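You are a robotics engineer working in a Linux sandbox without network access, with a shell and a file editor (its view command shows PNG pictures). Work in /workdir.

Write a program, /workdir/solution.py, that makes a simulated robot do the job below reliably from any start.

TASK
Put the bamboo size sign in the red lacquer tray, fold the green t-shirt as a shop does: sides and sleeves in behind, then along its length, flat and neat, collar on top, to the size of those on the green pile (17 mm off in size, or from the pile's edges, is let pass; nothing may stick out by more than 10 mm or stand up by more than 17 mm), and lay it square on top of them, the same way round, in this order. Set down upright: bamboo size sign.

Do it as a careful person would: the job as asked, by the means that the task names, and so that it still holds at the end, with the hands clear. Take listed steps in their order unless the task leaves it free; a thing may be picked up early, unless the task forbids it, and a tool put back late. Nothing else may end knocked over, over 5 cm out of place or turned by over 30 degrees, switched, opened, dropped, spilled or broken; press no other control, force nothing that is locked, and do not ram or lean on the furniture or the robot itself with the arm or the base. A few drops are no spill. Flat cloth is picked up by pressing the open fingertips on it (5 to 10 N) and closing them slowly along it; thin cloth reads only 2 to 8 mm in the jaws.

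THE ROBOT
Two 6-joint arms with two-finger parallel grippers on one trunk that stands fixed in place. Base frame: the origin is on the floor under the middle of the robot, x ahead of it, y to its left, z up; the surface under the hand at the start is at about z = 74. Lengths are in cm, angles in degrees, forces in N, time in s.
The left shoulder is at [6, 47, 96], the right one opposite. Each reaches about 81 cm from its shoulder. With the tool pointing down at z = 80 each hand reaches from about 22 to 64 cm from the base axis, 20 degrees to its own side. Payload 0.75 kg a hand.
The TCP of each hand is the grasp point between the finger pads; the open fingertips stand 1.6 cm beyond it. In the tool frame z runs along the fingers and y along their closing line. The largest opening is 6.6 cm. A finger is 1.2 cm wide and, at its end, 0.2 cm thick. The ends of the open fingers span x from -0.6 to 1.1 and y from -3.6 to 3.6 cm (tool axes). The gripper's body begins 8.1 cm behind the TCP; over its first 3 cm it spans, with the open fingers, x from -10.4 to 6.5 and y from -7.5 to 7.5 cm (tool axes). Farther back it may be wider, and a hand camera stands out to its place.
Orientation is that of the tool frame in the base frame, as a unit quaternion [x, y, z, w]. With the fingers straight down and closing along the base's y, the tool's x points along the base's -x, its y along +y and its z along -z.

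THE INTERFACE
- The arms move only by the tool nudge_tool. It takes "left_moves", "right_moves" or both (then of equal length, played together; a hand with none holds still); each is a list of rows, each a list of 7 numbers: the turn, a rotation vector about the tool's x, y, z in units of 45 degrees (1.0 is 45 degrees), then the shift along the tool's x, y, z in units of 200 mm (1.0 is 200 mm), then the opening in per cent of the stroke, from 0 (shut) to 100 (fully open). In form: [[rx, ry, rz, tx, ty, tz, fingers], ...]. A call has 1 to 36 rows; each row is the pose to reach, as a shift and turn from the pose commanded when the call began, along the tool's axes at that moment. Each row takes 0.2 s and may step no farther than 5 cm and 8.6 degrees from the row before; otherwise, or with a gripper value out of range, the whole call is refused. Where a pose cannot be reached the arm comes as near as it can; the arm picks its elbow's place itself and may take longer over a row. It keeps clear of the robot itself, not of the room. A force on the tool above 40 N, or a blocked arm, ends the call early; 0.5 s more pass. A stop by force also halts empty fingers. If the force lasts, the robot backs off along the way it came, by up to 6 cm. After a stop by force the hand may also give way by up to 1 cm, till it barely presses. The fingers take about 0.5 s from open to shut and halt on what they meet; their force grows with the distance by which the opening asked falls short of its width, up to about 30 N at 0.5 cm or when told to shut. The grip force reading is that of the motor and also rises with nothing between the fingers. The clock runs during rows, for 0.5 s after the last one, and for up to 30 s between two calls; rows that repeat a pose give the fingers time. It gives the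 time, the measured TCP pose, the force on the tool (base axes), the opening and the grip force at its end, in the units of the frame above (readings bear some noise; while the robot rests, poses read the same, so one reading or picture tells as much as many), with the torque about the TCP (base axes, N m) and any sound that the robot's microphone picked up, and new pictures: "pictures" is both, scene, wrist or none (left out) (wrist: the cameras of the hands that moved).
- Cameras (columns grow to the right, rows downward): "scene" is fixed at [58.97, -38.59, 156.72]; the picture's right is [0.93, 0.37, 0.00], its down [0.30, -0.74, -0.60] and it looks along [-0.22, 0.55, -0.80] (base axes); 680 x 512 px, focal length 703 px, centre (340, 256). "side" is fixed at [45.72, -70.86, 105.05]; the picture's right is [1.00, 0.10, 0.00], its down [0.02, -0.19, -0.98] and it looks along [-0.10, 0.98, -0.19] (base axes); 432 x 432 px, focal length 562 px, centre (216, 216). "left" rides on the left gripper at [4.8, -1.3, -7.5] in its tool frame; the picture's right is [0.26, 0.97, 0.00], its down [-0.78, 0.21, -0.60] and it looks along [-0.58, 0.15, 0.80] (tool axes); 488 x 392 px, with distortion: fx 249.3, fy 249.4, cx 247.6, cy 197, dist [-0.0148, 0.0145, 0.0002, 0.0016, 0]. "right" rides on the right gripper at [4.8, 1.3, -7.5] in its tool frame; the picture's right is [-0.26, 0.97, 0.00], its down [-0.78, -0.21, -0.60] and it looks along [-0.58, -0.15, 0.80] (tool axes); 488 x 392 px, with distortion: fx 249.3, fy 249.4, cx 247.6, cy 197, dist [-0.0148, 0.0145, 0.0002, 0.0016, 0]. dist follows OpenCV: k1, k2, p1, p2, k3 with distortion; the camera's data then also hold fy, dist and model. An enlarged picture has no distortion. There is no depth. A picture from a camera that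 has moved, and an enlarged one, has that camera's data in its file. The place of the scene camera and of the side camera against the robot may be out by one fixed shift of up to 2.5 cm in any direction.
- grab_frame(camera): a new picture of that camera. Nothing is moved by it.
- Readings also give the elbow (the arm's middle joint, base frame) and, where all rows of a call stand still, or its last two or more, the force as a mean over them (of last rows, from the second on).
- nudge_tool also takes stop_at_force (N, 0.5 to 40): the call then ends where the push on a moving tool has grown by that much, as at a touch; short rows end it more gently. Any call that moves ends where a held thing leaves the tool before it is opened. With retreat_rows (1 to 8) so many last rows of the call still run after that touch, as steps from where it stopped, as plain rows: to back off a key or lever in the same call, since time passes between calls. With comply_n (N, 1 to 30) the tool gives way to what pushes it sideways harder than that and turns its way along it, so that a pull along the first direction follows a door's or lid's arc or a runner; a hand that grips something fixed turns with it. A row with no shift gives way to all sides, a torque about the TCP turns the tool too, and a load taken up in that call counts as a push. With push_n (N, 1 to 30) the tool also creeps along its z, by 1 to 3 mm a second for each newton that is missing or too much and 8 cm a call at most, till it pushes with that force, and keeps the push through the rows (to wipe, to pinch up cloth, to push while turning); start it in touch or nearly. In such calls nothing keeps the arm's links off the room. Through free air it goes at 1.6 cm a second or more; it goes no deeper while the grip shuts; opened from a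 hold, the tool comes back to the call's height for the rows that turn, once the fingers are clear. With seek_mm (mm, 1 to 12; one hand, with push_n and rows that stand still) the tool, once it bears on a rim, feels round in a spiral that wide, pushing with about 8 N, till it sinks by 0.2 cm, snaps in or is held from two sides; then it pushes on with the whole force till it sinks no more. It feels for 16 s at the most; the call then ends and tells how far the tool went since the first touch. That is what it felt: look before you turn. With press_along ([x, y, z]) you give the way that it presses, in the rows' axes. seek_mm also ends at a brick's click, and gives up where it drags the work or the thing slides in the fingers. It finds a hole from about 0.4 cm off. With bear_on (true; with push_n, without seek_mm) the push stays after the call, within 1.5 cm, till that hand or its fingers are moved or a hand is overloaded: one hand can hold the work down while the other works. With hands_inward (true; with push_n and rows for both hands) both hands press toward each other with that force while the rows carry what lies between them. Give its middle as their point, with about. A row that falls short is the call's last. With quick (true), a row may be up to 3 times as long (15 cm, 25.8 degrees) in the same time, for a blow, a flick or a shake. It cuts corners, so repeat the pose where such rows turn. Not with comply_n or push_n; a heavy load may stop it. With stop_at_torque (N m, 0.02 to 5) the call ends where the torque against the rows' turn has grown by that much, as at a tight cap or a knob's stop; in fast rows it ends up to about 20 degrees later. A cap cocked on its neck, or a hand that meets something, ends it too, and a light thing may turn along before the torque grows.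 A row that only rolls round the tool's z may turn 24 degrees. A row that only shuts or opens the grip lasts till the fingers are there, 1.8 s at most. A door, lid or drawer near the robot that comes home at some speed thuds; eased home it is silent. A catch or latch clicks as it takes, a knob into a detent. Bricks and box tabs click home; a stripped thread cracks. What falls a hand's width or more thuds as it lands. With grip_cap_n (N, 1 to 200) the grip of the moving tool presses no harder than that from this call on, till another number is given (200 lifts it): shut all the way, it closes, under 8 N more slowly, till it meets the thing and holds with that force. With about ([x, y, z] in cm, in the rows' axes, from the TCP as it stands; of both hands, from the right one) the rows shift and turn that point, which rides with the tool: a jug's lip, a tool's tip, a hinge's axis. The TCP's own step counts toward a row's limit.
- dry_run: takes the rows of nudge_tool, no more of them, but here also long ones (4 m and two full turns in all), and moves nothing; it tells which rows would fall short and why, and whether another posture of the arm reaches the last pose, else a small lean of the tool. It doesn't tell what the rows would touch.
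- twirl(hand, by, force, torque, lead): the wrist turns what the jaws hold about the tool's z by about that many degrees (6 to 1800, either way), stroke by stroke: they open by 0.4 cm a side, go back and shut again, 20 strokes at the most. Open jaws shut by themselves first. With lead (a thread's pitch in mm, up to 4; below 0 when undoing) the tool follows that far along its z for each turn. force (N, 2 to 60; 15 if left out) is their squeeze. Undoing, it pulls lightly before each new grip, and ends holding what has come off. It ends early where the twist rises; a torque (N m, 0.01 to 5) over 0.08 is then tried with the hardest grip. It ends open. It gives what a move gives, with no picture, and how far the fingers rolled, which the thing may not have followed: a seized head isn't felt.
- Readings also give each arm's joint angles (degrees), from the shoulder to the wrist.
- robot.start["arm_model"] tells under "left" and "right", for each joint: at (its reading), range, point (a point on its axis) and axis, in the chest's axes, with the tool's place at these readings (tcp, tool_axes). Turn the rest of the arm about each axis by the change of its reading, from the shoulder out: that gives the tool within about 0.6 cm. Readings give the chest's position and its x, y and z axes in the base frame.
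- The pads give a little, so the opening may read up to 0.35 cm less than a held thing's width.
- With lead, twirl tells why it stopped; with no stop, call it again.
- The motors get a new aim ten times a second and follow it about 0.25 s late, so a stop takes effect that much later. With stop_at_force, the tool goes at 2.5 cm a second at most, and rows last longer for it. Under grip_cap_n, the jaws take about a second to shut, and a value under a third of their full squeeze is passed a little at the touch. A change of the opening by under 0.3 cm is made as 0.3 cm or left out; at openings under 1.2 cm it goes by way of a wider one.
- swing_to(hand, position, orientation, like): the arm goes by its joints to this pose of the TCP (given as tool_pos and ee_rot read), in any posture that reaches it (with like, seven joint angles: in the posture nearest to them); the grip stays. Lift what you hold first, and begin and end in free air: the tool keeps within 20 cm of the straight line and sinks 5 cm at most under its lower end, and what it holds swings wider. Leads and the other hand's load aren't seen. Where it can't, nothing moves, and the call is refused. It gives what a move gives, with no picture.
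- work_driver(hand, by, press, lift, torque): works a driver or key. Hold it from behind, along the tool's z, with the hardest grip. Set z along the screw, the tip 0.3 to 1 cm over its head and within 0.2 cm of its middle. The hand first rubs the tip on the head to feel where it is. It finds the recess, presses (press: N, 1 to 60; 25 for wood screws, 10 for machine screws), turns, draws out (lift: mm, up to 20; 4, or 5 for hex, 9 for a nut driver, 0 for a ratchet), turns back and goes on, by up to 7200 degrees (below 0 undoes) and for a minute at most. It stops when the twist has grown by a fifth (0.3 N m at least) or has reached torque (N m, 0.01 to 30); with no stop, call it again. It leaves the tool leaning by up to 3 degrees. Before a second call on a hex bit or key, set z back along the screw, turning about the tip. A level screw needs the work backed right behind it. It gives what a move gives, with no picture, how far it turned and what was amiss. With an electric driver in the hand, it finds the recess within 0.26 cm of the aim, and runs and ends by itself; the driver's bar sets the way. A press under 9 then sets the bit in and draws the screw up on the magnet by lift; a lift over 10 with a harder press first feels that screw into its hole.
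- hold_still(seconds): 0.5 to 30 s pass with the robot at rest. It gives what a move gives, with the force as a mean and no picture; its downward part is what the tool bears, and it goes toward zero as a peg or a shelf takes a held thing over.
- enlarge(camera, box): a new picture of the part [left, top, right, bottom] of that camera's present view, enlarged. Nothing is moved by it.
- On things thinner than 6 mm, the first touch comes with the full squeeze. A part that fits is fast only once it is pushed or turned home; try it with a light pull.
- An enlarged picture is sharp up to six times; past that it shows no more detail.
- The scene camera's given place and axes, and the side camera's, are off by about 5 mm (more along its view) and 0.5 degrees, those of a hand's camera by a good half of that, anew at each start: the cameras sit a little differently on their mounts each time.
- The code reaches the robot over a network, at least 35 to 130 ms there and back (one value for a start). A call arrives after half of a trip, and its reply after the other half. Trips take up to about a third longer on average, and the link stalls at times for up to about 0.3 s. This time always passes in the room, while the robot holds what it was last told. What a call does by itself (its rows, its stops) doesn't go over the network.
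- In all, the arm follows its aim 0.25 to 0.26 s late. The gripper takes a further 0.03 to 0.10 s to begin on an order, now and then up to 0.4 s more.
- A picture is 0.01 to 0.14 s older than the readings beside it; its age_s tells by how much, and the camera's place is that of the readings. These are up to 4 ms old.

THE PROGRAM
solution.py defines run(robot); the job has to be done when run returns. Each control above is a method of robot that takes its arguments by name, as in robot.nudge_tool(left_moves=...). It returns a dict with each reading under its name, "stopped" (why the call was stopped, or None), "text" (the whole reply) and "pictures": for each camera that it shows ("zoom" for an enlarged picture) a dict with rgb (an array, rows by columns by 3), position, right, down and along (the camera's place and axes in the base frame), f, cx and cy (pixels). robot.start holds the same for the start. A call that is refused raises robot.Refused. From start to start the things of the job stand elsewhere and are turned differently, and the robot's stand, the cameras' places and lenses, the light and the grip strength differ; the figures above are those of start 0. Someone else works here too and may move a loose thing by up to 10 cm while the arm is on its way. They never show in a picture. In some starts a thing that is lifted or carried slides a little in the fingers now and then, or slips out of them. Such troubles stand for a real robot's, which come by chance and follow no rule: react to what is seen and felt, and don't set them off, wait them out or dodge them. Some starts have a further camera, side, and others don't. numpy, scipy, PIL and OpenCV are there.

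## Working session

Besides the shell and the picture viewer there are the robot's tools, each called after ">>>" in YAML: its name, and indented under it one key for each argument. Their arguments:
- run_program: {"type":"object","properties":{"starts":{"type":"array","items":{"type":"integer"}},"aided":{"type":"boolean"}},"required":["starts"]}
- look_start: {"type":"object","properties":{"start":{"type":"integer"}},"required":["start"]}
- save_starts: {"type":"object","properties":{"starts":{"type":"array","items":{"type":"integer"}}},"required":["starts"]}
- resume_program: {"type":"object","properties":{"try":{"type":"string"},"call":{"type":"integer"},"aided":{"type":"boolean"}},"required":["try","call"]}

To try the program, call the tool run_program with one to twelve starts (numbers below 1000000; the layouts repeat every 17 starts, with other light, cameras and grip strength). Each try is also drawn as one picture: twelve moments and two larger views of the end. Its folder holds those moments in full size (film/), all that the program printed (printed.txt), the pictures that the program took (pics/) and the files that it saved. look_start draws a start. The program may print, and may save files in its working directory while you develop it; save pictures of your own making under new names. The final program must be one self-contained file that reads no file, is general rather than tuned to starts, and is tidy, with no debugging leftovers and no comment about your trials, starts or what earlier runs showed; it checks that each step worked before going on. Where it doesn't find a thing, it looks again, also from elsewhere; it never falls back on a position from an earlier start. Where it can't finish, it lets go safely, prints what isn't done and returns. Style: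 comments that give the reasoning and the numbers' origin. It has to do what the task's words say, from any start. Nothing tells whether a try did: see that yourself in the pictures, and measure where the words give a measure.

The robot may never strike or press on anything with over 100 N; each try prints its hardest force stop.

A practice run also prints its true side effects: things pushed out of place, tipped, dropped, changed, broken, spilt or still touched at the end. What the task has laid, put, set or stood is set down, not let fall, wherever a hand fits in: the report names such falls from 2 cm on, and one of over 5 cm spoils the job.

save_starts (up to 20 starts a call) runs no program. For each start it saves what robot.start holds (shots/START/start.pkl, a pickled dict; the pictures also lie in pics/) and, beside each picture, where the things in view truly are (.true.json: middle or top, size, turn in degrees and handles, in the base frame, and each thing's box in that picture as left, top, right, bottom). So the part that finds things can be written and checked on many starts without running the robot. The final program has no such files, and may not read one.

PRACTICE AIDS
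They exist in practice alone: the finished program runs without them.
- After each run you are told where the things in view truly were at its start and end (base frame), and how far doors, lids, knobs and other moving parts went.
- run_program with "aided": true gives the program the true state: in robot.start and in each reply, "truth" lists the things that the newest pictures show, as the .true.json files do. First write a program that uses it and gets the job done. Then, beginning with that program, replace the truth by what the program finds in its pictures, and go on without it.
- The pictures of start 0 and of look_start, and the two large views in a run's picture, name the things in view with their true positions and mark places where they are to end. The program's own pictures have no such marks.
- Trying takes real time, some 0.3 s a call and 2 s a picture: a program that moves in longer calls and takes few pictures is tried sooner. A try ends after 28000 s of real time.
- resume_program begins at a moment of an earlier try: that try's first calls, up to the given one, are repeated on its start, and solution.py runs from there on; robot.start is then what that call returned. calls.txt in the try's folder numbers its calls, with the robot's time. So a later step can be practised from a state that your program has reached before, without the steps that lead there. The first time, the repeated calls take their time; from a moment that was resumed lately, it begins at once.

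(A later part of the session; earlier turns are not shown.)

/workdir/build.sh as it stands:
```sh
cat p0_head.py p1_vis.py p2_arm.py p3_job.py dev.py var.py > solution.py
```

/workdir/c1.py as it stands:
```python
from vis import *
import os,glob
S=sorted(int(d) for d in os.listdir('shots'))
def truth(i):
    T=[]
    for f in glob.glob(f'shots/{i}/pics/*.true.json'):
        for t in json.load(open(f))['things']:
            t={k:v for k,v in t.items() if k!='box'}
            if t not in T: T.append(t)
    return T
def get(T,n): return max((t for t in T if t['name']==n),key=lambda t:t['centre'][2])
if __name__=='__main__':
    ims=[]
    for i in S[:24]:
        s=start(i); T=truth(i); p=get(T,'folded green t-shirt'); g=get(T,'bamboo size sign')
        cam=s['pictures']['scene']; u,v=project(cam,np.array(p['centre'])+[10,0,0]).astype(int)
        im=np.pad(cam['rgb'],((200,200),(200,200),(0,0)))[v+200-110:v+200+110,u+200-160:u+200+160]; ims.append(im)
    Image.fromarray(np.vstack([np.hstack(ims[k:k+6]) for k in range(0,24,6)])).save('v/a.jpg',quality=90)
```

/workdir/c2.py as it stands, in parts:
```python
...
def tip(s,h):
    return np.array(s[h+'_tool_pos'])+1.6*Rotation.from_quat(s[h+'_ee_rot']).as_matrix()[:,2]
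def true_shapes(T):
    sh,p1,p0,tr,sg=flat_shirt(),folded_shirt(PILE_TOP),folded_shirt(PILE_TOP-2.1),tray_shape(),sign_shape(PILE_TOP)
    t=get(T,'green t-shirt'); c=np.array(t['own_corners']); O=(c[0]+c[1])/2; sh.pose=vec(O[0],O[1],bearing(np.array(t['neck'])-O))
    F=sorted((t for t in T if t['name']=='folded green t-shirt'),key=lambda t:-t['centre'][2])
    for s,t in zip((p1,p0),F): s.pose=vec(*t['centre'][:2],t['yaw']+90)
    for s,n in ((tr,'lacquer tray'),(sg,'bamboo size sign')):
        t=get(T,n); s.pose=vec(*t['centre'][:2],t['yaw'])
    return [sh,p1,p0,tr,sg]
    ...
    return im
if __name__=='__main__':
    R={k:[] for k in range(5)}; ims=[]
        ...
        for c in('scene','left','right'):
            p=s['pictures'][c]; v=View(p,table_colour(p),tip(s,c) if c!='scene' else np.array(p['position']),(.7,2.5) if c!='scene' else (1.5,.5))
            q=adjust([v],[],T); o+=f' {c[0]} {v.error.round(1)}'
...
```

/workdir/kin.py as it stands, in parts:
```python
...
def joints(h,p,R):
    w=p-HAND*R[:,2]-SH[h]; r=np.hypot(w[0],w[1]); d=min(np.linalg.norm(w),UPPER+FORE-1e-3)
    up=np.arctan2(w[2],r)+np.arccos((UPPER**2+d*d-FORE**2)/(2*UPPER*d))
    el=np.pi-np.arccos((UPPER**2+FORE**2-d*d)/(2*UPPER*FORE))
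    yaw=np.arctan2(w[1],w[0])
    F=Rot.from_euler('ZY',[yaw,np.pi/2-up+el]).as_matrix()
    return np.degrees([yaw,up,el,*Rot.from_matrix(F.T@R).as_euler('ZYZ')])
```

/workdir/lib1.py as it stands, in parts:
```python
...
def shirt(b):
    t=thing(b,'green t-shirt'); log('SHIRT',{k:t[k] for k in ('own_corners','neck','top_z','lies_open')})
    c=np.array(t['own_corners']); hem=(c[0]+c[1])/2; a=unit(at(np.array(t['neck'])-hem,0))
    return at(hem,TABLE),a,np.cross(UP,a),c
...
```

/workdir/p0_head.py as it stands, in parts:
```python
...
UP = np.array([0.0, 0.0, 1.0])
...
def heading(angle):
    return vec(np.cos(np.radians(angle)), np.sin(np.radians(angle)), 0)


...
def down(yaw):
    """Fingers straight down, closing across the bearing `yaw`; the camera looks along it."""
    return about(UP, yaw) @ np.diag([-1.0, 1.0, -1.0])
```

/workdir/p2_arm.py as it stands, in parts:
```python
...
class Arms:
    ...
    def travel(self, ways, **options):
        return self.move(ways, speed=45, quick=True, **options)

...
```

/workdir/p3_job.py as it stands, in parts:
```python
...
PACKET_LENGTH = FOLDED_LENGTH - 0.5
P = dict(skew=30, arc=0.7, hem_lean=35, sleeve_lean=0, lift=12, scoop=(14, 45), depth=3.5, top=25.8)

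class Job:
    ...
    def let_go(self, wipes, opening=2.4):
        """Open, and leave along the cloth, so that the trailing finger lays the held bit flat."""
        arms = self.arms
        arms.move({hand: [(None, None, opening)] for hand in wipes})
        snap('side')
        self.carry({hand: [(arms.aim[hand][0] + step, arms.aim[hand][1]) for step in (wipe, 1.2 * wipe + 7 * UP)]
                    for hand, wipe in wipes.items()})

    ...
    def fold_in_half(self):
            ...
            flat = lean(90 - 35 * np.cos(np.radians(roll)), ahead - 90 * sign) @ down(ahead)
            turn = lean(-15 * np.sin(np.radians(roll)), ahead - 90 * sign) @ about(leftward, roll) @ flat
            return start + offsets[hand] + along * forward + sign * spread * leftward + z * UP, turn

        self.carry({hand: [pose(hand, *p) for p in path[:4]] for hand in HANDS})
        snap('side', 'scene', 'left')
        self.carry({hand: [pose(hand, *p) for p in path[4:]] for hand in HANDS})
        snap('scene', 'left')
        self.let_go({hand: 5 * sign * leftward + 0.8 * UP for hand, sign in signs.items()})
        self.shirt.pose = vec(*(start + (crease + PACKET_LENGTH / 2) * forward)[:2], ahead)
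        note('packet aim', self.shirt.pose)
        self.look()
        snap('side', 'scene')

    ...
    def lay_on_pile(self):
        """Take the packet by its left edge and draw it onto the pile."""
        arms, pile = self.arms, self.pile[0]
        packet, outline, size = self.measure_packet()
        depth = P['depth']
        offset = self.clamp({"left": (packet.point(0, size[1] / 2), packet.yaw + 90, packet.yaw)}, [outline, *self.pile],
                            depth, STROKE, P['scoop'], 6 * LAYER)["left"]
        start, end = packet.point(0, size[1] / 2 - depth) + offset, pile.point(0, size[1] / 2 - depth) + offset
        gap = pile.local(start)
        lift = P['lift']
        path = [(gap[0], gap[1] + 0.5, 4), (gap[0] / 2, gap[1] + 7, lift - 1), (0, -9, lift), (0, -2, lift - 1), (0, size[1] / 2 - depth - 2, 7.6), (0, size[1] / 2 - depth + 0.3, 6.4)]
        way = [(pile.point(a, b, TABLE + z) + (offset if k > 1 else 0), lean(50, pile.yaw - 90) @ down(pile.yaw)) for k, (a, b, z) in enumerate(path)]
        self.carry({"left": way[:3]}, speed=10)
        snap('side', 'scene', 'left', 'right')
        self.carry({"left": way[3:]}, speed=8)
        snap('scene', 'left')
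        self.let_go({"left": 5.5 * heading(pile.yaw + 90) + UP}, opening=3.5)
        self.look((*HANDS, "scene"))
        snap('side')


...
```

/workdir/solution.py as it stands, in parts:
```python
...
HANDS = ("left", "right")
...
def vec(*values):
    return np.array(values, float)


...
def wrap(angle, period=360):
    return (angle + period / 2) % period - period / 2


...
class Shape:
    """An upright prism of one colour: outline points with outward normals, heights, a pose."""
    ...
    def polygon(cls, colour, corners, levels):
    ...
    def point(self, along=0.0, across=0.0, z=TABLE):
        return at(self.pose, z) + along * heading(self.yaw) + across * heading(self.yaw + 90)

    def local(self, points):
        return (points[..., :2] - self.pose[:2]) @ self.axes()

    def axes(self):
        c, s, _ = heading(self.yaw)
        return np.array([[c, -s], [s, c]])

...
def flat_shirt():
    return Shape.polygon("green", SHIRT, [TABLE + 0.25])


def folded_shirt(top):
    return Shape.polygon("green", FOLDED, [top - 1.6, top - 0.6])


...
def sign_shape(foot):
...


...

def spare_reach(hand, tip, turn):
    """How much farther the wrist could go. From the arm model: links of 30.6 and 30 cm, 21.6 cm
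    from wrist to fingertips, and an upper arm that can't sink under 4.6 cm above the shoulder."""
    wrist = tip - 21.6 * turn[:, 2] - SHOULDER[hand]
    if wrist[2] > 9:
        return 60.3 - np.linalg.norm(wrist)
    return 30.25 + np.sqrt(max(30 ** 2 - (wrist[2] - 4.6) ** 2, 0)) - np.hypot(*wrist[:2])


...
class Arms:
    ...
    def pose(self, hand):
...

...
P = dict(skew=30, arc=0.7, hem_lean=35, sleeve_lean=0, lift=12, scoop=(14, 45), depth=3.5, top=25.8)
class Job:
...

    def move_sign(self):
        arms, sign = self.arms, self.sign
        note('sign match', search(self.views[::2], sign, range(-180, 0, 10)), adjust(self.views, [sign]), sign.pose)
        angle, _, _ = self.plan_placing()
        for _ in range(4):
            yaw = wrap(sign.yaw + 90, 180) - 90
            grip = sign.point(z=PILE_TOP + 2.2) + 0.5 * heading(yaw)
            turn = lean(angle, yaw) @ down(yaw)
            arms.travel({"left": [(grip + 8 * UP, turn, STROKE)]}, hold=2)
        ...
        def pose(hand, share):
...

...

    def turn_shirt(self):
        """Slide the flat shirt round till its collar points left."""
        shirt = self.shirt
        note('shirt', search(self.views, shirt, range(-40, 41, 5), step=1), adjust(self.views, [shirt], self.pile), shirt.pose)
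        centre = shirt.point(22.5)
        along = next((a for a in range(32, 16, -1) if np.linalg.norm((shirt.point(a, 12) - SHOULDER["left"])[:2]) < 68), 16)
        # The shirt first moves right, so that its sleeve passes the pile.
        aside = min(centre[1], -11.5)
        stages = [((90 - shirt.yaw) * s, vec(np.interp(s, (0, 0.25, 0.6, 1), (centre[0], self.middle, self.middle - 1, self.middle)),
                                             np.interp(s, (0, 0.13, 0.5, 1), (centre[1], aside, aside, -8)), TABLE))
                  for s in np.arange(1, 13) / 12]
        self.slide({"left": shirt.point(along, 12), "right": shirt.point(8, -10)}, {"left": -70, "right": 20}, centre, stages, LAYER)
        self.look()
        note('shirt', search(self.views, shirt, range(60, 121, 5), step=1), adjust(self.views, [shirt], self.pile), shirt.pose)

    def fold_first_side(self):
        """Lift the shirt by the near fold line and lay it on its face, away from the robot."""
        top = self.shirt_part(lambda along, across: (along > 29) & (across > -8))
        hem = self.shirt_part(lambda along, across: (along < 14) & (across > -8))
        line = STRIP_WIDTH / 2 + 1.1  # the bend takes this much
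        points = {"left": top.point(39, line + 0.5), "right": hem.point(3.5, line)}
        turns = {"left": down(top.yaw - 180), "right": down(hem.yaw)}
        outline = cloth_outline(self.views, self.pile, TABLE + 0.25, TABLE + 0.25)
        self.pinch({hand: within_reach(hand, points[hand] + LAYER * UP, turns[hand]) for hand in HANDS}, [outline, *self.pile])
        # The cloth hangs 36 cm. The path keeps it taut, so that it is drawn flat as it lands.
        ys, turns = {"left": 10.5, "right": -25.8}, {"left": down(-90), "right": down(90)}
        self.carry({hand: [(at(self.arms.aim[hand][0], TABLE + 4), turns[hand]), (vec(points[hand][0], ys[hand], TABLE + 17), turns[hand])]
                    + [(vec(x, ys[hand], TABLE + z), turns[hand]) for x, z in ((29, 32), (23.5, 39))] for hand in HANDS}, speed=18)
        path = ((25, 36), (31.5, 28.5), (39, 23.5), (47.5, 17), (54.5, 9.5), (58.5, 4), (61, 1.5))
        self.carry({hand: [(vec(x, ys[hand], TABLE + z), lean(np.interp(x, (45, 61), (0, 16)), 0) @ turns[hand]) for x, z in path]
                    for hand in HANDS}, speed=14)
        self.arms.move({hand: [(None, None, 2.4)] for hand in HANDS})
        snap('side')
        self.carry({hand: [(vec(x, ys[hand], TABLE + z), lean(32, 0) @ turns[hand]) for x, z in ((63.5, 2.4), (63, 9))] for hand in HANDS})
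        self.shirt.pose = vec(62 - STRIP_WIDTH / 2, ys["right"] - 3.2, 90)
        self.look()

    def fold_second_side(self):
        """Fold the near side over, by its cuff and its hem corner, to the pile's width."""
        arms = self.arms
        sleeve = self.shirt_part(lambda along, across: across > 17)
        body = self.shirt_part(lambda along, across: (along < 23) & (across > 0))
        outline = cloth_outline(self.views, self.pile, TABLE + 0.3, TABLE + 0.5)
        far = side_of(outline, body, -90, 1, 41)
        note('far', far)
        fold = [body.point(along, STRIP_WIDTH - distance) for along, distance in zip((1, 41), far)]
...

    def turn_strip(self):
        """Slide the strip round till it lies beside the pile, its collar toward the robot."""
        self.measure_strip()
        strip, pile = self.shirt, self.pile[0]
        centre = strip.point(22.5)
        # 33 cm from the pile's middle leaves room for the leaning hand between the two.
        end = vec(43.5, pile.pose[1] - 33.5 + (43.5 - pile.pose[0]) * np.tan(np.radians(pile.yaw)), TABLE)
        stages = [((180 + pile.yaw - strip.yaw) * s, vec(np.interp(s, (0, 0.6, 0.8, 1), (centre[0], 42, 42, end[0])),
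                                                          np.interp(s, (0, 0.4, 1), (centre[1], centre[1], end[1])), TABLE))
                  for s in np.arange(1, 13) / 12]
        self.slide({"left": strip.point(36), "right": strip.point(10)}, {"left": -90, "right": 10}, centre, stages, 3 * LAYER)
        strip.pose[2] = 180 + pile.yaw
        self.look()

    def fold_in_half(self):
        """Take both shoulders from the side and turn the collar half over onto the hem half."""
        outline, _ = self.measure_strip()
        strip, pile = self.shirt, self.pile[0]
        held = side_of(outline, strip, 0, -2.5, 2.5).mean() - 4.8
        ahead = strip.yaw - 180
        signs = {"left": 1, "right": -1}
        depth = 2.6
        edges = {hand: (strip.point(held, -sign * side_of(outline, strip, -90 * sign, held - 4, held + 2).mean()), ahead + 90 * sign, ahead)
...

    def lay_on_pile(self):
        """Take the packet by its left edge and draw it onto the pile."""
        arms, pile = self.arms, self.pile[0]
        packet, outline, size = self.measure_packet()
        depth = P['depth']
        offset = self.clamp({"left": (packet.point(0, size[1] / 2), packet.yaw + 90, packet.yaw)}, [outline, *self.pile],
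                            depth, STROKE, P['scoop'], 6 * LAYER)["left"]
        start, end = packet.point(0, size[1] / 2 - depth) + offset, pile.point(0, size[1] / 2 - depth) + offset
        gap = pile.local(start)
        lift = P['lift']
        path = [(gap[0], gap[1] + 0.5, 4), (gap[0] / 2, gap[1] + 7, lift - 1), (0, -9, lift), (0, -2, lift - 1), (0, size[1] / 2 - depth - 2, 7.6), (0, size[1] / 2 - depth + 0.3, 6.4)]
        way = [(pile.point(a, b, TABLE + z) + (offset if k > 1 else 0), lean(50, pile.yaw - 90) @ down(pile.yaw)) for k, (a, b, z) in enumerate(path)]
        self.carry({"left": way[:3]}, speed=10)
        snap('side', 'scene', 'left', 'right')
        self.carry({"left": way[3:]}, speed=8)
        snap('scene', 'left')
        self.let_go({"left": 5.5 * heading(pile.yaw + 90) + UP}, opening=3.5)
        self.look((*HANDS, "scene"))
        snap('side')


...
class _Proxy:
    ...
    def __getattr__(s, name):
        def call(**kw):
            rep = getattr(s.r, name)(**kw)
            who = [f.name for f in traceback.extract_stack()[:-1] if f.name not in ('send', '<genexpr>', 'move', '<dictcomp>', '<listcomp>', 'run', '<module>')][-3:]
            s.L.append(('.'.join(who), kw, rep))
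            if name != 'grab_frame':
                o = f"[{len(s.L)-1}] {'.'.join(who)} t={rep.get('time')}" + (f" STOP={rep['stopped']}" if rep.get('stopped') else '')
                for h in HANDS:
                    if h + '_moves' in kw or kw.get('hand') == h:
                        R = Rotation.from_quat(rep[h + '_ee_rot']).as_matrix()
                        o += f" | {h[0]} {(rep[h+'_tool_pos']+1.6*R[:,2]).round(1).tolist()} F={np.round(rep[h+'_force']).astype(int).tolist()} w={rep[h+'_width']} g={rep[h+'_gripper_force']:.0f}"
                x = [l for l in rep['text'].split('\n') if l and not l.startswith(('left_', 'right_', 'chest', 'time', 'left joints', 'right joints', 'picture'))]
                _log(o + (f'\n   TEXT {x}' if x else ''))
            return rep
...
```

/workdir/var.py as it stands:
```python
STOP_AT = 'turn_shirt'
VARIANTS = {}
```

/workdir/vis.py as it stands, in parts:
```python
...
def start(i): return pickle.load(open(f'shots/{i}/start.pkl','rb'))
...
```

```bash
cd /workdir && cat > mock.py <<'E'
"""stand-in with drawn pictures: catches exceptions, refused rows, joint limits and near collisions before a slow real run"""
import sys,numpy as np,cv2,kin,itertools
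from c2 import *
def box(x,y,z,n=(3,3,2)): return np.array(list(itertools.product(*[np.linspace(*r,k) for r,k in zip((x,y,z),n)])))
BODY=np.vstack([box((-2.5,2.5),(-7.5,7.5),(-11.1,-8.1),(3,7,2)),box((3.5,6.5),(-2.3,2.3),(-9.5,-7)),box((-10.4,-3),(-2.5,2.5),(-14,-8.1),(4,3,3)),box((-3.5,3.5),(-3,3),(-21,-11),(3,3,4))])
class Mock:
    class Refused(Exception): pass
    def __init__(s,i):
        s.start=start(i); s.t=0; s.o={h:100 for h in HANDS}; s.T=true_shapes(truth(i)); s.stage=''; s.worst={}
        s.P={h:(np.array(s.start[h+'_tool_pos'],float),Rotation.from_quat(s.start[h+'_ee_rot']).as_matrix()) for h in HANDS}; s.P0=dict(s.P)
        s.J={h:kin.joints(h,*s.P[h]) for h in HANDS}; s.wall=round((s.T[1].pose[0]-33.3)/5)*5+72.5
        s.fing={h:cv2.morphologyEx((s.start['pictures'][h]['rgb'].max(2)<70).astype(np.uint8),cv2.MORPH_OPEN,np.ones((7,7)))>0 for h in HANDS}
        for h in HANDS: s.fing[h][:100]=0
    def rep(s):
        r=dict(s.start); r.update(time=round(s.t,1),stopped=None,text='',pictures={})
        for h,(p,R) in s.P.items():
            p=p.copy(); p[2]+=max(0,74.1-(p+1.6*R[:,2])[2]); r[h+'_gripper_force']=25.
            r[h+'_tool_pos']=list(p); r[h+'_ee_rot']=list(Rotation.from_matrix(R).as_quat()); r[h+'_width']=max(2.9 if 'sign' in s.stage else 1.0 if 'pile' in s.stage else .4,s.o[h]*.066)
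        return r
    def low(s,k,v):
        k=(s.stage,k); s.worst[k]=min(s.worst.get(k,1e9),v)
    def check(s,hands):
        B={h:s.P[h][0]+BODY@s.P[h][1].T for h in HANDS}
        s.low('hands',cKDTree(B['left']).query(B['right'])[0].min()-1)
        for h in hands:
            p,R=s.P[h]; j=kin.joints(h,p,R); alt=j+[0,0,0,180,-2*j[4],180]
            C=[s.J[h]+wrap(x-s.J[h]) for x in (j,alt)]; j=min(C,key=lambda x:abs(x-s.J[h]).sum())
            s.low(h[0]+' jump',(45-abs(j-s.J[h]).max())/5); s.J[h]=j
            s.low(h[0]+' j4',(175-abs(j[3]))/4); s.low(h[0]+' j6',(175-abs(j[5]))/4); s.low(h[0]+' j5',min(126-j[4],j[4]+105)/2); s.low(h[0]+' sing',abs(j[4])/5)
            s.low(h[0]+' reach',G['spare_reach'](h,p+1.6*R[:,2],R)+1.2)
            b=B[h]; s.low(h[0]+' table',b[:,2].min()-74); s.low(h[0]+' wall',s.wall-b[:,0].max()); s.low(h[0]+' platform',np.maximum(b[:,0]-17.5,b[:,2]-83.3).min())
            for n,t,d,z in (('pile',s.T[1],(12,10.5),78.2),('sign',s.T[4],(4.5,1.5),s.T[4].levels[-1])):
                s.low(h[0]+' '+n,np.maximum((abs(t.local(b))-d).max(1),b[:,2]-z).min())
    def nudge_tool(s,left_moves=None,right_moves=None,quick=False,**kw):
        k=3 if quick else 1; M={h:m for h,m in (('left',left_moves),('right',right_moves)) if m is not None}; P0=dict(s.P)
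        n,=set(map(len,M.values())); assert 1<=n<=36
        for i in range(n):
            for h in M:
                m=np.array(M[h][i]); p0,R0=P0[h]; p=p0+R0@m[3:6]*20; R=R0@Rotation.from_rotvec(m[:3]*np.pi/4).as_matrix()
                assert np.linalg.norm(p-s.P[h][0])<=5*k and np.degrees(Rotation.from_matrix(R.T@s.P[h][1]).magnitude())<=8.6*k,'row too long'
                s.P[h]=(p,R); s.o[h]=m[6]
            s.check(M)
        if 'push_n' in kw and 'sign' not in s.stage:
            for h in M:
                p,R=s.P[h]; s.P[h]=(p+R[:,2]*(74.1-.11*kw['push_n']-(p+1.6*R[:,2])[2])/R[2,2],R)
        s.t+=.2*n+.6; return s.rep()
    def grab_frame(s,camera):
        pic=dict(s.start['pictures'][camera])
        if camera in HANDS:
            M=s.P[camera][1]@s.P0[camera][1].T; pic['position']=s.P[camera][0]+M@(pic['position']-s.P0[camera][0])
            for k in('right','down','along'): pic[k]=M@pic[k]
        im=np.full_like(pic['rgb'],160); A=np.column_stack([pic[k] for k in('right','down','along')])
        for t in (s.T[3],s.T[2],s.T[1],s.T[0],s.T[4]):
            for z in np.linspace(t.levels[0],t.levels[-1],12):
                d=(np.column_stack([t.points@t.axes().T+t.pose[:2],np.full(len(t.points),z)])-pic['position'])@A; d=d[d[:,2]>1]
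                if len(d)>2: cv2.fillPoly(im,[np.int32((d[:,:2]/d[:,2:]*pic['f']+[pic['cx']-.5,pic['cy']-.5])*8)],{'green':(75,130,90),'red':(130,50,45),'wood':(190,150,90)}[t.colour],shift=3)
        if camera in HANDS: im[s.fing[camera]]=35
        pic['rgb']=im; r=s.rep(); r['pictures']={camera:pic}; return r
    def hold_still(s,seconds): s.t+=seconds; return s.rep()
    def swing_to(s,hand,position,orientation,like=None): s.P[hand]=(np.array(position),Rotation.from_quat(orientation).as_matrix()); s.t+=1; return s.rep()
    def advance(s,job):
        T=s.T; pile=T[1]
        def cut(lo,hi,pose): T[0]=Shape.polygon('green',[p for k,p in enumerate([(a,np.clip(b,lo,hi)) for a,b in flat_shirt().points[::3]]) ] and dedupe([(a,np.clip(b,lo,hi)) for a,b in flat_shirt().points[::3]]),[74.4]); T[0].pose=vec(*pose)
        if s.moved<3: return
        if s.stage=='move_sign': T[4]=sign_shape(74.5); T[4].pose=T[3].pose
        if s.stage=='turn_shirt': T[0].pose=vec(job.middle,-30.5,88)
        if s.stage=='fold_first_side': cut(-9.4,30,(52.6,-29,91))
        if s.stage=='fold_second_side': cut(-9.4,9.4,(52.6,-29,91))
        if s.stage=='turn_strip': cut(-9.4,9.4,(*pile.point((66-pile.pose[0])-33.5*np.radians(pile.yaw),-33.5)[:2],180+pile.yaw))
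        if s.stage=='fold_in_half': T[0]=folded_shirt(76.6); T[0].pose=job.shirt.pose+[.5,.5,2]
        if s.stage=='lay_on_pile': T[0]=folded_shirt(80.8); T[0].pose=pile.pose
def dedupe(P): return [p for p,q in zip(P,[(1e9,1e9)]+P) if np.hypot(p[0]-q[0],p[1]-q[1])>.01]
if __name__=='__main__':
  for i in map(int,sys.argv[2:]):
    G={}; exec(compile(open('solution.py').read(),'solution.py','exec'),G); G['startno']=lambda:i; G['STOP_AT']=None; m=Mock(i%17); m.moved=0
    if sys.argv[1]=='q': G['_log']=lambda *a: print(*a) if 'Traceback' in str(a[0]) else None
    st,lk,nt=G['stage'],G['Job'].look,m.nudge_tool
    def stage(job,name): m.stage=name; m.moved=0; st(job,name)
    def look(job,*a,**k): m.advance(job); return lk(job,*a,**k)
    def nudge(**k): m.moved+=1; return nt(**k)
    G['stage']=stage; G['Job'].look=look; m.nudge_tool=nudge
    G['run'](m); print(i,'sim time',round(m.t),{' '.join(k):round(float(v),1) for k,v in m.worst.items() if v<1.8})
E
python3 mock.py v 0 | cut -c1-210; python3 mock.py q 8 10 16 13
```

```text
{'skew': 30, 'arc': 0.7, 'hem_lean': 35, 'sleeve_lean': 0, 'lift': 12, 'scoop': (14, 45), 'depth': 3.5, 'top': 25.8}
== survey (after call 0) cpu=0.5
[1] look.look.travel t=2.0 | l [31.0, 39.0, 116.0] F=[0, 0, 0] w=6.6000000000000005 g=25 | r [40.0, -37.0, 114.0] F=[-1, 1, 0] w=6.6000000000000005 g=25
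  # match 0.93 0.73 0.93
  # seen [1.0, 1.0, 0.78, 0.56]
  # errors [0.05, -0.64, -0.45, 0.23, 0.13, -0.12] [0.0, 0.49, -0.31, -0.19, 0.39, 0.01] [-0.25, 0.69, -0.27, -0.33, 0.11, -0.05]
  # poses [21.21, -5.96, -1.22] [63.99, 30.52, -81.01] [33.31, 31.4, 2.98] [34.66, 30.73, -0.2]
== move_sign (after call 4) cpu=0.7
  # sign match 0.83 [1.0] [33.87, 30.77, -83.13]
[5] move_sign.travel t=3.8 | l [33.9, 30.3, 88.4] F=[0, 0, 0] w=6.6000000000000005 g=25
  # sign near 0.81 [0.67, 0.43, 0.09] [33.44, 28.93, -83.82] [0.07, -0.37, -0.13, 0.04, 0.59, -0.62]
[7] move_sign t=5.2 | l [33.4, 28.8, 80.5] F=[0, 0, 0] w=6.6000000000000005 g=25
[9] move_sign t=6.0 | l [33.4, 28.8, 80.5] F=[0, 0, 0] w=2.9 g=25
[10] move_sign.shift t=7.0 | l [33.4, 28.8, 83.5] F=[0, 0, 0] w=2.9 g=25
  # sign width 2.9 2.33
[11] move_sign t=10.0 | l [64.1, 30.0, 83.0] F=[0, 0, 0] w=2.9 g=25
  # tray 0.88 [1.0] [64.77, 30.44, -80.93] [0.38, -0.32, -0.11, -0.7, -0.18, -0.04]
[15] move_sign t=11.4 | l [64.6, 30.3, 78.1] F=[0, 0, 0] w=2.9 g=25
[16] move_sign.shift t=13.2 | l [64.6, 30.3, 76.8] F=[0, 0, 0] w=2.9 g=25
[17] move_sign t=14.0 | l [64.6, 30.3, 76.8] F=[0, 0, 0] w=5.500000000000001 g=25
[18] move_sign.shift t=15.4 | l [64.6, 30.3, 85.8] F=[0, 0, 0] w=5.500000000000001 g=25
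[19] look.look.travel t=17.6 | l [31.0, 39.1, 116.2] F=[0, 0, 0] w=6.6000000000000005 g=25 | r [40.0, -37.0, 114.0] F=[-1, 1, 0] w=6.6000000000000005 g=25
  # placed 0.62 [1.0] [64.81, 30.38, -79.84]
== turn_shirt (after call 22) cpu=1.0
  # shirt 0.86 [1.0, 0.4, 0.34] [22.08, -6.23, -1.29]
[23] slide.hover.travel t=19.4 | l [54.3, 5.1, 83.6] F=[0, 0, 0] w=0.4 g=25 | r [29.9, -16.4, 83.4] F=[-1, 1, 0] w=0.4 g=25
[24] turn_shirt.slide.hover t=20.8 | l [54.3, 5.1, 76.6] F=[0, 0, 0] w=0.4 g=25 | r [29.9, -16.4, 76.4] F=[-1, 1, 0] w=0.4 g=25
[25] slide.press.shift t=23.0 | l [54.4, 5.0, 74.1] F=[0, 0, 0] w=0.4 g=25 | r [29.9, -16.4, 74.1] F=[-1, 1, 0] w=0.4 g=25
[26] turn_shirt.slide.carry t=28.4 | l [32.0, 2.1, 74.1] F=[0, 0, 0] w=0.4 g=25 | r [55.0, -23.1, 74.1] F=[-1, 1, 0] w=0.4 g=25
[27] turn_shirt.slide.shift t=29.4 | l [32.0, 2.1, 79.8] F=[0, 0, 0] w=0.4 g=25 | r [55.0, -23.1, 79.8] F=[-1, 1, 0] w=0.4 g=25
[28] look.look.travel t=31.6 | l [31.0, 39.0, 116.0] F=[0, 0, 0] w=6.6000000000000005 g=25 | r [40.0, -37.0, 114.0] F=[-1, 1, 0] w=6.6000000000000005 g=25
  # shirt 0.88 [0.97, 0.39, 0.03] [44.94, -30.9, 87.64]
== fold_first_side (after call 30) cpu=1.2
  # part [45.19, -30.97, 87.99] 1.0
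  # part [44.57, -30.85, 87.55] 1.0
[31] pinch.hover.travel t=33.2 | l [35.6, 8.4, 83.9] F=[0, 0, 0] w=3.6 g=25 | r [34.3, -26.9, 83.9] F=[-1, 1, 0] w=3.6 g=25
[32] fold_first_side.pinch.hover t=34.6 | l [35.6, 8.4, 76.9] F=[0, 0, 0] w=3.6 g=25 | r [34.3, -26.9, 76.9] F=[-1, 1, 0] w=3.6 g=25
  # hand error left [0.4, -0.34, 0.18, -0.67, 0.99, 1.97] [0.23, 0.0, 0.0]
  # hand error right [0.2, -0.16, 0.16, -1.51, -0.34, -0.81] [0.22, 0.0, 0.0]
[35] pinch.press.shift t=36.8 | l [35.2, 8.7, 74.1] F=[0, 0, 0] w=3.6 g=25 | r [34.1, -26.7, 74.1] F=[-1, 1, 0] w=3.6 g=25
[36] fold_first_side.pinch.shut t=38.4 | l [35.2, 8.7, 74.1] F=[0, 0, 0] w=0.4 g=25 | r [34.1, -26.7, 74.1] F=[-1, 1, 0] w=0.4 g=25
[37] fold_first_side.carry t=41.8 | l [23.5, 10.5, 113.0] F=[0, 0, 0] w=0.4 g=25 | r [23.5, -25.8, 113.0] F=[-1, 1, 0] w=0.4 g=25
[38] fold_first_side.carry t=47.0 | l [61.0, 10.5, 75.5] F=[0, 0, 0] w=0.4 g=25 | r [61.0, -25.8, 75.5] F=[-1, 1, 0] w=0.4 g=25
[39] fold_first_side t=47.8 | l [61.0, 10.5, 75.5] F=[0, 0, 0] w=2.4000000000000004 g=25 | r [61.0, -25.8, 75.5] F=[-1, 1, 0] w=2.4000000000000004 g=25
[41] fold_first_side.carry t=49.6 | l [63.0, 10.5, 83.0] F=[0, 0, 0] w=2.4000000000000004 g=25 | r [63.0, -25.8, 83.0] F=[-1, 1, 0] w=2.4000000000000004 g=25
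[42] look.look.travel t=52.0 | l [31.0, 39.0, 116.0] F=[0, 0, 0] w=6.6000000000000005 g=25 | r [40.0, -37.0, 114.0] F=[-1, 1, 0] w=6.6000000000000005 g=25
== fold_second_side (after call 44) cpu=1.5
  # part [52.9, -29.88, 90.7] 0.89
  # part [52.61, -29.4, 90.36] 1.0
  # far [9.85, 9.74]
[45] clamp.hover.travel t=53.8 | l [27.5, 2.2, 83.8] F=[0, 0, 0] w=4.6 g=25 | r [36.2, -27.3, 83.8] F=[-1, 1, 0] w=4.6 g=25
[46] fold_second_side.clamp.hover t=55.2 | l [27.5, 2.2, 76.8] F=[0, 0, 0] w=4.6 g=25 | r [36.2, -27.3, 76.8] F=[-1, 1, 0] w=4.6 g=25
  # hand error left [0.6, -0.65, -0.09, 0.1, 0.63, -0.61] [0.31, 0.0, 0.0]
  # hand error right [0.07, -0.18, -0.05, -0.12, -0.21, -0.55] [0.33, 0.0, 0.0]
[49] clamp.press.shift t=57.4 | l [26.9, 2.9, 74.1] F=[0, 0, 0] w=4.6 g=25 | r [36.2, -27.1, 74.1] F=[-1, 1, 0] w=4.6 g=25
[52] fold_second_side.clamp.shut t=59.2 | l [29.3, 4.3, 74.1] F=[0, 0, 0] w=0.4 g=25 | r [38.9, -27.1, 74.1] F=[-1, 1, 0] w=0.4 g=25
[55] fold_second_side.carry t=63.0 | l [57.3, 4.3, 76.4] F=[0, 0, 0] w=0.4 g=25 | r [49.4, -27.0, 75.6] F=[-1, 1, 0] w=0.4 g=25
  # ends [0.02, 0.03, -0.0] [0.0, -0.0, 0.0]
[56] fold_second_side.let_go t=63.8 | l [57.3, 4.3, 76.4] F=[0, 0, 0] w=2.4000000000000004 g=25 | r [49.4, -27.0, 75.6] F=[-1, 1, 0] w=2.4000000000000004 g=25
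[58] fold_second_side.let_go.carry t=65.4 | l [61.0, 2.2, 83.8] F=[0, 0, 0] w=2.4000000000000004 g=25 | r [53.6, -27.0, 83.0] F=[-1, 1, 0] w=2.4000000000000004 g=25
[59] look.look.travel t=67.8 | l [31.0, 39.0, 116.0] F=[0, 0, 0] w=6.6000000000000005 g=25 | r [40.0, -37.0, 114.0] F=[-1, 1, 0] w=6.6000000000000005 g=25
== turn_strip (after call 62) cpu=1.7
  # strip 0.79 [52.78, -29.5, 90.33] [19.12, 18.93] [44.02, 44.03]
[63] slide.hover.travel t=69.6 | l [52.6, 6.5, 84.2] F=[0, 0, 0] w=0.4 g=25 | r [52.7, -19.5, 84.2] F=[-1, 1, 0] w=0.4 g=25
[64] turn_strip.slide.hover t=71.0 | l [52.6, 6.5, 77.2] F=[0, 0, 0] w=0.4 g=25 | r [52.7, -19.5, 77.2] F=[-1, 1, 0] w=0.4 g=25
[65] slide.press.shift t=73.2 | l [52.7, 6.4, 74.1] F=[0, 0, 0] w=0.4 g=25 | r [52.7, -19.5, 74.1] F=[-1, 1, 0] w=0.4 g=25
[66] turn_strip.slide.carry t=78.6 | l [29.2, -2.3, 74.1] F=[0, 0, 0] w=0.4 g=25 | r [56.8, -0.9, 74.1] F=[-1, 1, 0] w=0.4 g=25
[67] turn_strip.slide.shift t=79.6 | l [29.2, -2.3, 79.8] F=[0, 0, 0] w=0.4 g=25 | r [56.8, -0.9, 79.8] F=[-1, 1, 0] w=0.4 g=25
[68] look.look.travel t=82.0 | l [31.0, 39.0, 116.0] F=[0, 0, 0] w=6.6000000000000005 g=25 | r [40.0, -37.0, 114.0] F=[-1, 1, 0] w=6.6000000000000005 g=25
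== fold_in_half (after call 70) cpu=1.8
  # strip 0.79 [66.5, -0.78, 183.21] [19.09, 19.55] [43.88, 44.0]
[71] clamp.hover.travel t=83.8 | l [26.9, 6.8, 84.1] F=[0, 0, 0] w=5.200000000000001 g=25 | r [28.0, -12.7, 84.1] F=[-1, 1, 0] w=5.200000000000001 g=25
[72] fold_in_half.clamp.hover t=85.2 | l [26.9, 6.8, 77.1] F=[0, 0, 0] w=5.200000000000001 g=25 | r [28.0, -12.7, 77.1] F=[-1, 1, 0] w=5.200000000000001 g=25
  # hand error left [0.64, -0.42, 0.09, -0.13, -0.35, 0.06] [0.41, 0.0, 0.04]
  # hand error right [0.72, -0.96, -0.09, -0.7, -0.75, 1.18] [0.28, 0.0, 0.0]
[75] clamp.press.shift t=87.4 | l [26.2, 7.0, 74.1] F=[0, 0, 0] w=5.200000000000001 g=25 | r [27.2, -11.6, 74.1] F=[-1, 1, 0] w=5.200000000000001 g=25
[78] fold_in_half.clamp.shut t=89.2 | l [26.4, 4.2, 74.1] F=[0, 0, 0] w=0.4 g=25 | r [27.1, -8.7, 74.1] F=[-1, 1, 0] w=0.4 g=25
[81] fold_in_half.carry t=93.6 | l [23.5, 4.8, 93.0] F=[0, 0, 0] w=0.4 g=25 | r [24.2, -9.6, 93.0] F=[-1, 1, 0] w=0.4 g=25
[85] fold_in_half.carry t=97.0 | l [39.5, 5.7, 77.6] F=[0, 0, 0] w=0.4 g=25 | r [40.2, -8.7, 77.6] F=[-1, 1, 0] w=0.4 g=25
[88] fold_in_half.let_go t=97.8 | l [39.5, 5.7, 77.6] F=[0, 0, 0] w=2.4000000000000004 g=25 | r [40.2, -8.7, 77.6] F=[-1, 1, 0] w=2.4000000000000004 g=25
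[90] fold_in_half.let_go.carry t=99.8 | l [39.1, 11.6, 85.6] F=[0, 0, 0] w=2.4000000000000004 g=25 | r [40.5, -14.7, 85.6] F=[-1, 1, 0] w=2.4000000000000004 g=25
  # packet aim [35.21, -2.55, 3.21]
[91] look.look.travel t=102.0 | l [31.0, 39.0, 116.0] F=[0, 0, 0] w=6.6000000000000005 g=25 | r [40.0, -37.0, 114.0] F=[-1, 1, 0] w=6.6000000000000005 g=25
== lay_on_pile (after call 95) cpu=2.0
  # packet [36.56, -2.91, 7.76] [22.19, 18.85] [9.15, 10.11] [9.45, 8.99] [11.3, 10.88]
[96] clamp.hover.travel t=103.8 | l [35.4, 6.2, 85.3] F=[0, 0, 0] w=6.6000000000000005 g=25
[97] lay_on_pile.clamp.hover t=105.2 | l [35.4, 6.2, 78.3] F=[0, 0, 0] w=6.6000000000000005 g=25
  # hand error left [0.59, -0.26, -0.1, -0.35, 0.09, 2.3] [0.33, 0.0, 0.13]
[99] clamp.press.shift t=107.4 | l [34.8, 5.9, 74.1] F=[0, 0, 0] w=6.6000000000000005 g=25
[101] lay_on_pile.clamp.shut t=109.2 | l [35.2, 3.0, 74.1] F=[0, 0, 0] w=1.0 g=25
[103] lay_on_pile.carry t=112.8 | l [33.2, 22.7, 86.0] F=[0, 0, 0] w=1.0 g=25
[108] lay_on_pile.carry t=115.8 | l [32.4, 37.9, 80.4] F=[0, 0, 0] w=1.0 g=25
[111] lay_on_pile.let_go t=116.6 | l [32.4, 37.9, 80.4] F=[0, 0, 0] w=3.5 g=25
[113] lay_on_pile.let_go.carry t=118.6 | l [32.1, 44.5, 88.6] F=[0, 0, 0] w=3.5 g=25
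[114] look.look.travel t=120.6 | l [31.0, 39.0, 116.0] F=[0, 0, 0] w=6.6000000000000005 g=25 | r [40.0, -37.0, 114.0] F=[-1, 1, 0] w=6.6000000000000005 g=25
0 sim time 121 {'move_sign l wall': 1.2, 'fold_second_side l platform': 1.3, 'fold_in_half l jump': 0.7, 'fold_in_half l j6': -28.2, 'fold_in_half l pile': -0.4, 'fold_in_half r jump': 1.6, 'fold_in_half r j6':
8 sim time 121 {'move_sign l sign': 0.9, 'turn_shirt r platform': 1.1, 'fold_second_side l platform': 1.3, 'fold_in_half l jump': 1.3, 'fold_in_half l j6': -28.1, 'fold_in_half l pile': -0.4, 'fold_in_half r jump': 1.2, 'fold_in_half r j6': -30.8, 'lay_on_pile l j6': -58.5, 'lay_on_pile l table': 0.4, 'lay_on_pile r j6': -30.8}
10 sim time 121 {'fold_second_side l platform': 1.3, 'fold_in_half l jump': 0.8, 'fold_in_half l j6': -28.2, 'fold_in_half l platform': 1.5, 'fold_in_half l pile': -0.4, 'fold_in_half r j6': -30.8, 'lay_on_pile l j6': -58.9, 'lay_on_pile l table': 0.4, 'lay_on_pile r j6': -30.8}
16 sim time 124 {'fold_second_side l platform': 1.3, 'fold_in_half l jump': 0.6, 'fold_in_half l j6': -28.1, 'fold_in_half l pile': -0.4, 'fold_in_half r jump': -1.0, 'fold_in_half r j6': -30.8, 'fold_in_half r platform': 1.3, 'lay_on_pile l j6': -55.5, 'lay_on_pile l table': 0.4, 'lay_on_pile l pile': 1.6, 'lay_on_pile r j6': -30.8}
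13 sim time 122 {'move_sign l sign': 1.1, 'fold_second_side l platform': 1.3, 'fold_in_half l jump': 0.9, 'fold_in_half l j6': -28.1, 'fold_in_half l pile': -0.4, 'fold_in_half r jump': 1.1, 'fold_in_half r j6': -30.8, 'lay_on_pile l j6': -59.4, 'lay_on_pile l table': 0.4, 'lay_on_pile r j6': -30.8}
```

```bash
cd /workdir && sed -i "s|s.low(h\[0\]+' jump'|os.environ.get('J')==s.stage+h[0] and print(j.round(),(p+1.6*R[:,2]).round(1),R[:,2].round(2)); s.low(h[0]+' jump'|; s/^import sys,numpy/import os,sys,numpy/" mock.py && J=fold_in_halfl python3 mock.py q 0 | awk 'NR%2==0' | cut -c1-150
```

```text
[-36.  90.  89.  -3.  90.  23.] [ 29.6  28.3 105.4] [-0.03 -0.05 -1.  ]
[-50.  77.  95.  -5.  68. -20.] [28.3 17.5 94.7] [-0.02 -0.11 -0.99]
[-61.  56.  89.  -5.  50. -61.] [26.9  6.8 84.1] [ 0.01 -0.16 -0.99]
[-61.  51.  91.  -6.  42. -60.] [26.9  6.8 79.4] [ 0.01 -0.16 -0.99]
[-61.  48.  91.  -6.  39. -59.] [26.9  6.8 77.1] [ 0.01 -0.16 -0.99]
[-61.  49.  94.  -7.  37. -59.] [26.2  7.4 76.3] [ 0.01 -0.16 -0.99]
[-61.  49.  94.  -7.  37. -59.] [26.2  7.4 76.3] [ 0.01 -0.16 -0.99]
[-61.  49.  94.  -7.  37. -59.] [26.2  7.4 76.3] [ 0.01 -0.16 -0.99]
[-61.  49.  94.  -7.  37. -59.] [26.2  7.4 76.3] [ 0.01 -0.16 -0.99]
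[-61.  45.  95. -15.  27. -51.] [26.3  5.6 73.7] [ 0.01 -0.26 -0.96]
[-60.  45.  98. -30.  20. -37.] [26.4  4.7 73.6] [ 0.02 -0.37 -0.93]
[-59.  44. 101. -57.  15.  -9.] [26.4  3.9 73.3] [ 0.03 -0.47 -0.88]
[ -55.   48.  110. -114.   22.   51.] [26.4  4.5 75.8] [ 0.04 -0.66 -0.75]
[ -52.   47.  117. -132.   40.   72.] [26.4  4.9 78. ] [ 0.05 -0.82 -0.57]
[ -49.   51.  115. -115.   40.   45.] [26.   4.9 80.7] [-0.06 -0.82 -0.57]
[ -47.   54.  113. -102.   44.   22.] [25.6  4.9 83.3] [-0.15 -0.83 -0.54]
[-45.  56. 111. -95.  50.   3.] [25.3  4.9 86. ] [-0.24 -0.84 -0.49]
[-45.  63. 114. -99.  52.  -9.] [24.5  4.8 90.6] [-0.21 -0.88 -0.42]
[ -46.   70.  117. -103.   51.  -22.] [23.7  4.8 95.2] [-0.16 -0.92 -0.35]
[ -49.   78.  119. -107.   47.  -36.] [23.   4.7 99.8] [-0.1  -0.95 -0.29]
[ -51.   72.  125. -126.   49.  -26.] [23.3  4.7 95.3] [ 0.   -0.96 -0.26]
[ -53.   66.  127. -140.   50.  -24.] [25.   4.8 92.1] [ 0.12 -0.96 -0.27]
[ -52.   64.  125. -149.   47.  -31.] [27.9  5.  90.4] [ 0.23 -0.92 -0.31]
[ -51.   61.  122. -152.   41.  -42.] [30.8  5.2 88.2] [ 0.3  -0.88 -0.38]
[ -49.   57.  117. -148.   34.  -59.] [33.6  5.3 85.8] [ 0.32 -0.82 -0.47]
[ -46.   53.  111. -135.   30.  -82.] [35.9  5.5 83.4] [ 0.28 -0.79 -0.55]
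[ -42.   48.  105. -118.   32. -106.] [37.5  5.5 81.1] [ 0.19 -0.79 -0.58]
[ -38.   42.   99. -105.   37. -125.] [38.9  5.6 78.8] [ 0.09 -0.8  -0.59]
[ -36.   39.   96. -101.   40. -131.] [39.5  5.7 77.6] [ 0.05 -0.82 -0.57]
[ -32.   42.  101. -100.   43. -128.] [39.3  9.  78.1] [ 0.05 -0.82 -0.57]
[ -30.   46.  104.  -96.   44. -130.] [39.2 10.9 80.2] [ 0.05 -0.82 -0.57]
[ -29.   52.  105.  -91.   44. -137.] [39.1 11.4 83.8] [ 0.05 -0.82 -0.57]
[ -28.   71.  112.  -70.   37. -173.] [37.8 16.2 90.6] [ 0.14 -0.72 -0.68]
[ -26.   94.  107.  -22.   54. -247.] [ 35.1  25.3 100.8] [ 0.22 -0.44 -0.87]
[ -22.   97.   86.   -5.   92. -279.] [ 32.4  34.5 110.9] [ 0.11 -0.13 -0.98]
[ -18.   93.   72.    0.  112. -288.] [ 31.  39. 116.] [ 0.  0. -1.]
0 sim time 121 {'move_sign l wall': 1.2, 'fold_second_side l platform': 1.3, 'fold_in_half l jump': 0.7, 'fold_in_half l j6': -28.2, 'fold_in_half l p
```

```bash
cd /workdir && python3 - <<'E'
s=open('p3_job.py').read()
s=s.replace('''        self.let_go({hand: 5 * sign * leftward + 0.8 * UP for hand, sign in signs.items()})
''','''        self.let_go({hand: 3.8 * sign * leftward + 2.4 * UP for hand, sign in signs.items()})
        # The wrists are near the end of their roll, and have to go back the way they came.
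        self.arms.travel({hand: [(self.arms.aim[hand][0] + rise * (UP + 0.6 * sign * leftward), down(sign * yaw))
                                 for rise, yaw in ((8, 100), (16, 0))] for hand, sign in signs.items()})
''')
s=s.replace('5.5 * heading(pile.yaw + 90) + UP}','4.2 * heading(pile.yaw + 90) + 2.2 * UP}').replace("scoop=(14, 45)","scoop=(14, 40)")
open('p3_job.py','w').write(s)
E
sed -i "s/'turn_shirt'/'fold_first_side'/" var.py; sh build.sh; python3 mock.py q 0 1 2 5 6 8 10 12 13 14 15 16
```

```text
0 sim time 123 {'move_sign l wall': 1.2, 'fold_second_side l platform': 1.3, 'fold_in_half l pile': 1.1, 'lay_on_pile l table': 1.5}
1 sim time 123 {'fold_second_side l platform': 1.3, 'fold_in_half l pile': 1.1, 'fold_in_half r platform': 1.5, 'lay_on_pile l table': 1.5}
2 sim time 122 {'fold_second_side l platform': 1.3, 'fold_in_half l jump': 1.5, 'fold_in_half l platform': 1.3, 'fold_in_half l pile': 1.2, 'lay_on_pile l table': 1.5}
5 sim time 123 {'move_sign l sign': 0.9, 'fold_second_side l platform': 1.3, 'fold_in_half l platform': 1.8, 'fold_in_half l pile': 1.0, 'lay_on_pile l table': 1.5, 'lay_on_pile l pile': 1.8}
6 sim time 124 {'fold_second_side l platform': 1.3, 'fold_in_half l pile': 1.2, 'lay_on_pile l table': 1.5}
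8 sim time 123 {'move_sign l sign': 0.9, 'turn_shirt r platform': 1.1, 'fold_second_side l platform': 1.3, 'fold_in_half l pile': 1.0, 'lay_on_pile l table': 1.5}
10 sim time 123 {'fold_second_side l platform': 1.3, 'fold_in_half l jump': 0.8, 'fold_in_half l platform': 1.5, 'fold_in_half l pile': 1.1, 'lay_on_pile l table': 1.5}
12 sim time 123 {'fold_second_side l platform': 1.3, 'fold_in_half l pile': 1.0, 'lay_on_pile l table': 1.5, 'lay_on_pile l pile': 1.6}
13 sim time 124 {'move_sign l sign': 1.1, 'fold_second_side l platform': 1.3, 'fold_in_half l pile': 1.0, 'lay_on_pile l table': 1.5}
14 sim time 123 {'fold_second_side l platform': 1.3, 'fold_in_half l pile': 1.2, 'lay_on_pile l table': 1.5}
15 sim time 124 {'move_sign l sign': 0.9, 'fold_second_side l platform': 1.3, 'fold_in_half l jump': 1.0, 'fold_in_half l platform': 1.2, 'fold_in_half l pile': 1.1, 'lay_on_pile l table': 1.5}
16 sim time 126 {'fold_second_side l platform': 1.3, 'fold_in_half l pile': 0.9, 'fold_in_half r platform': 1.3, 'lay_on_pile l table': 1.5, 'lay_on_pile l pile': 1.7}
```

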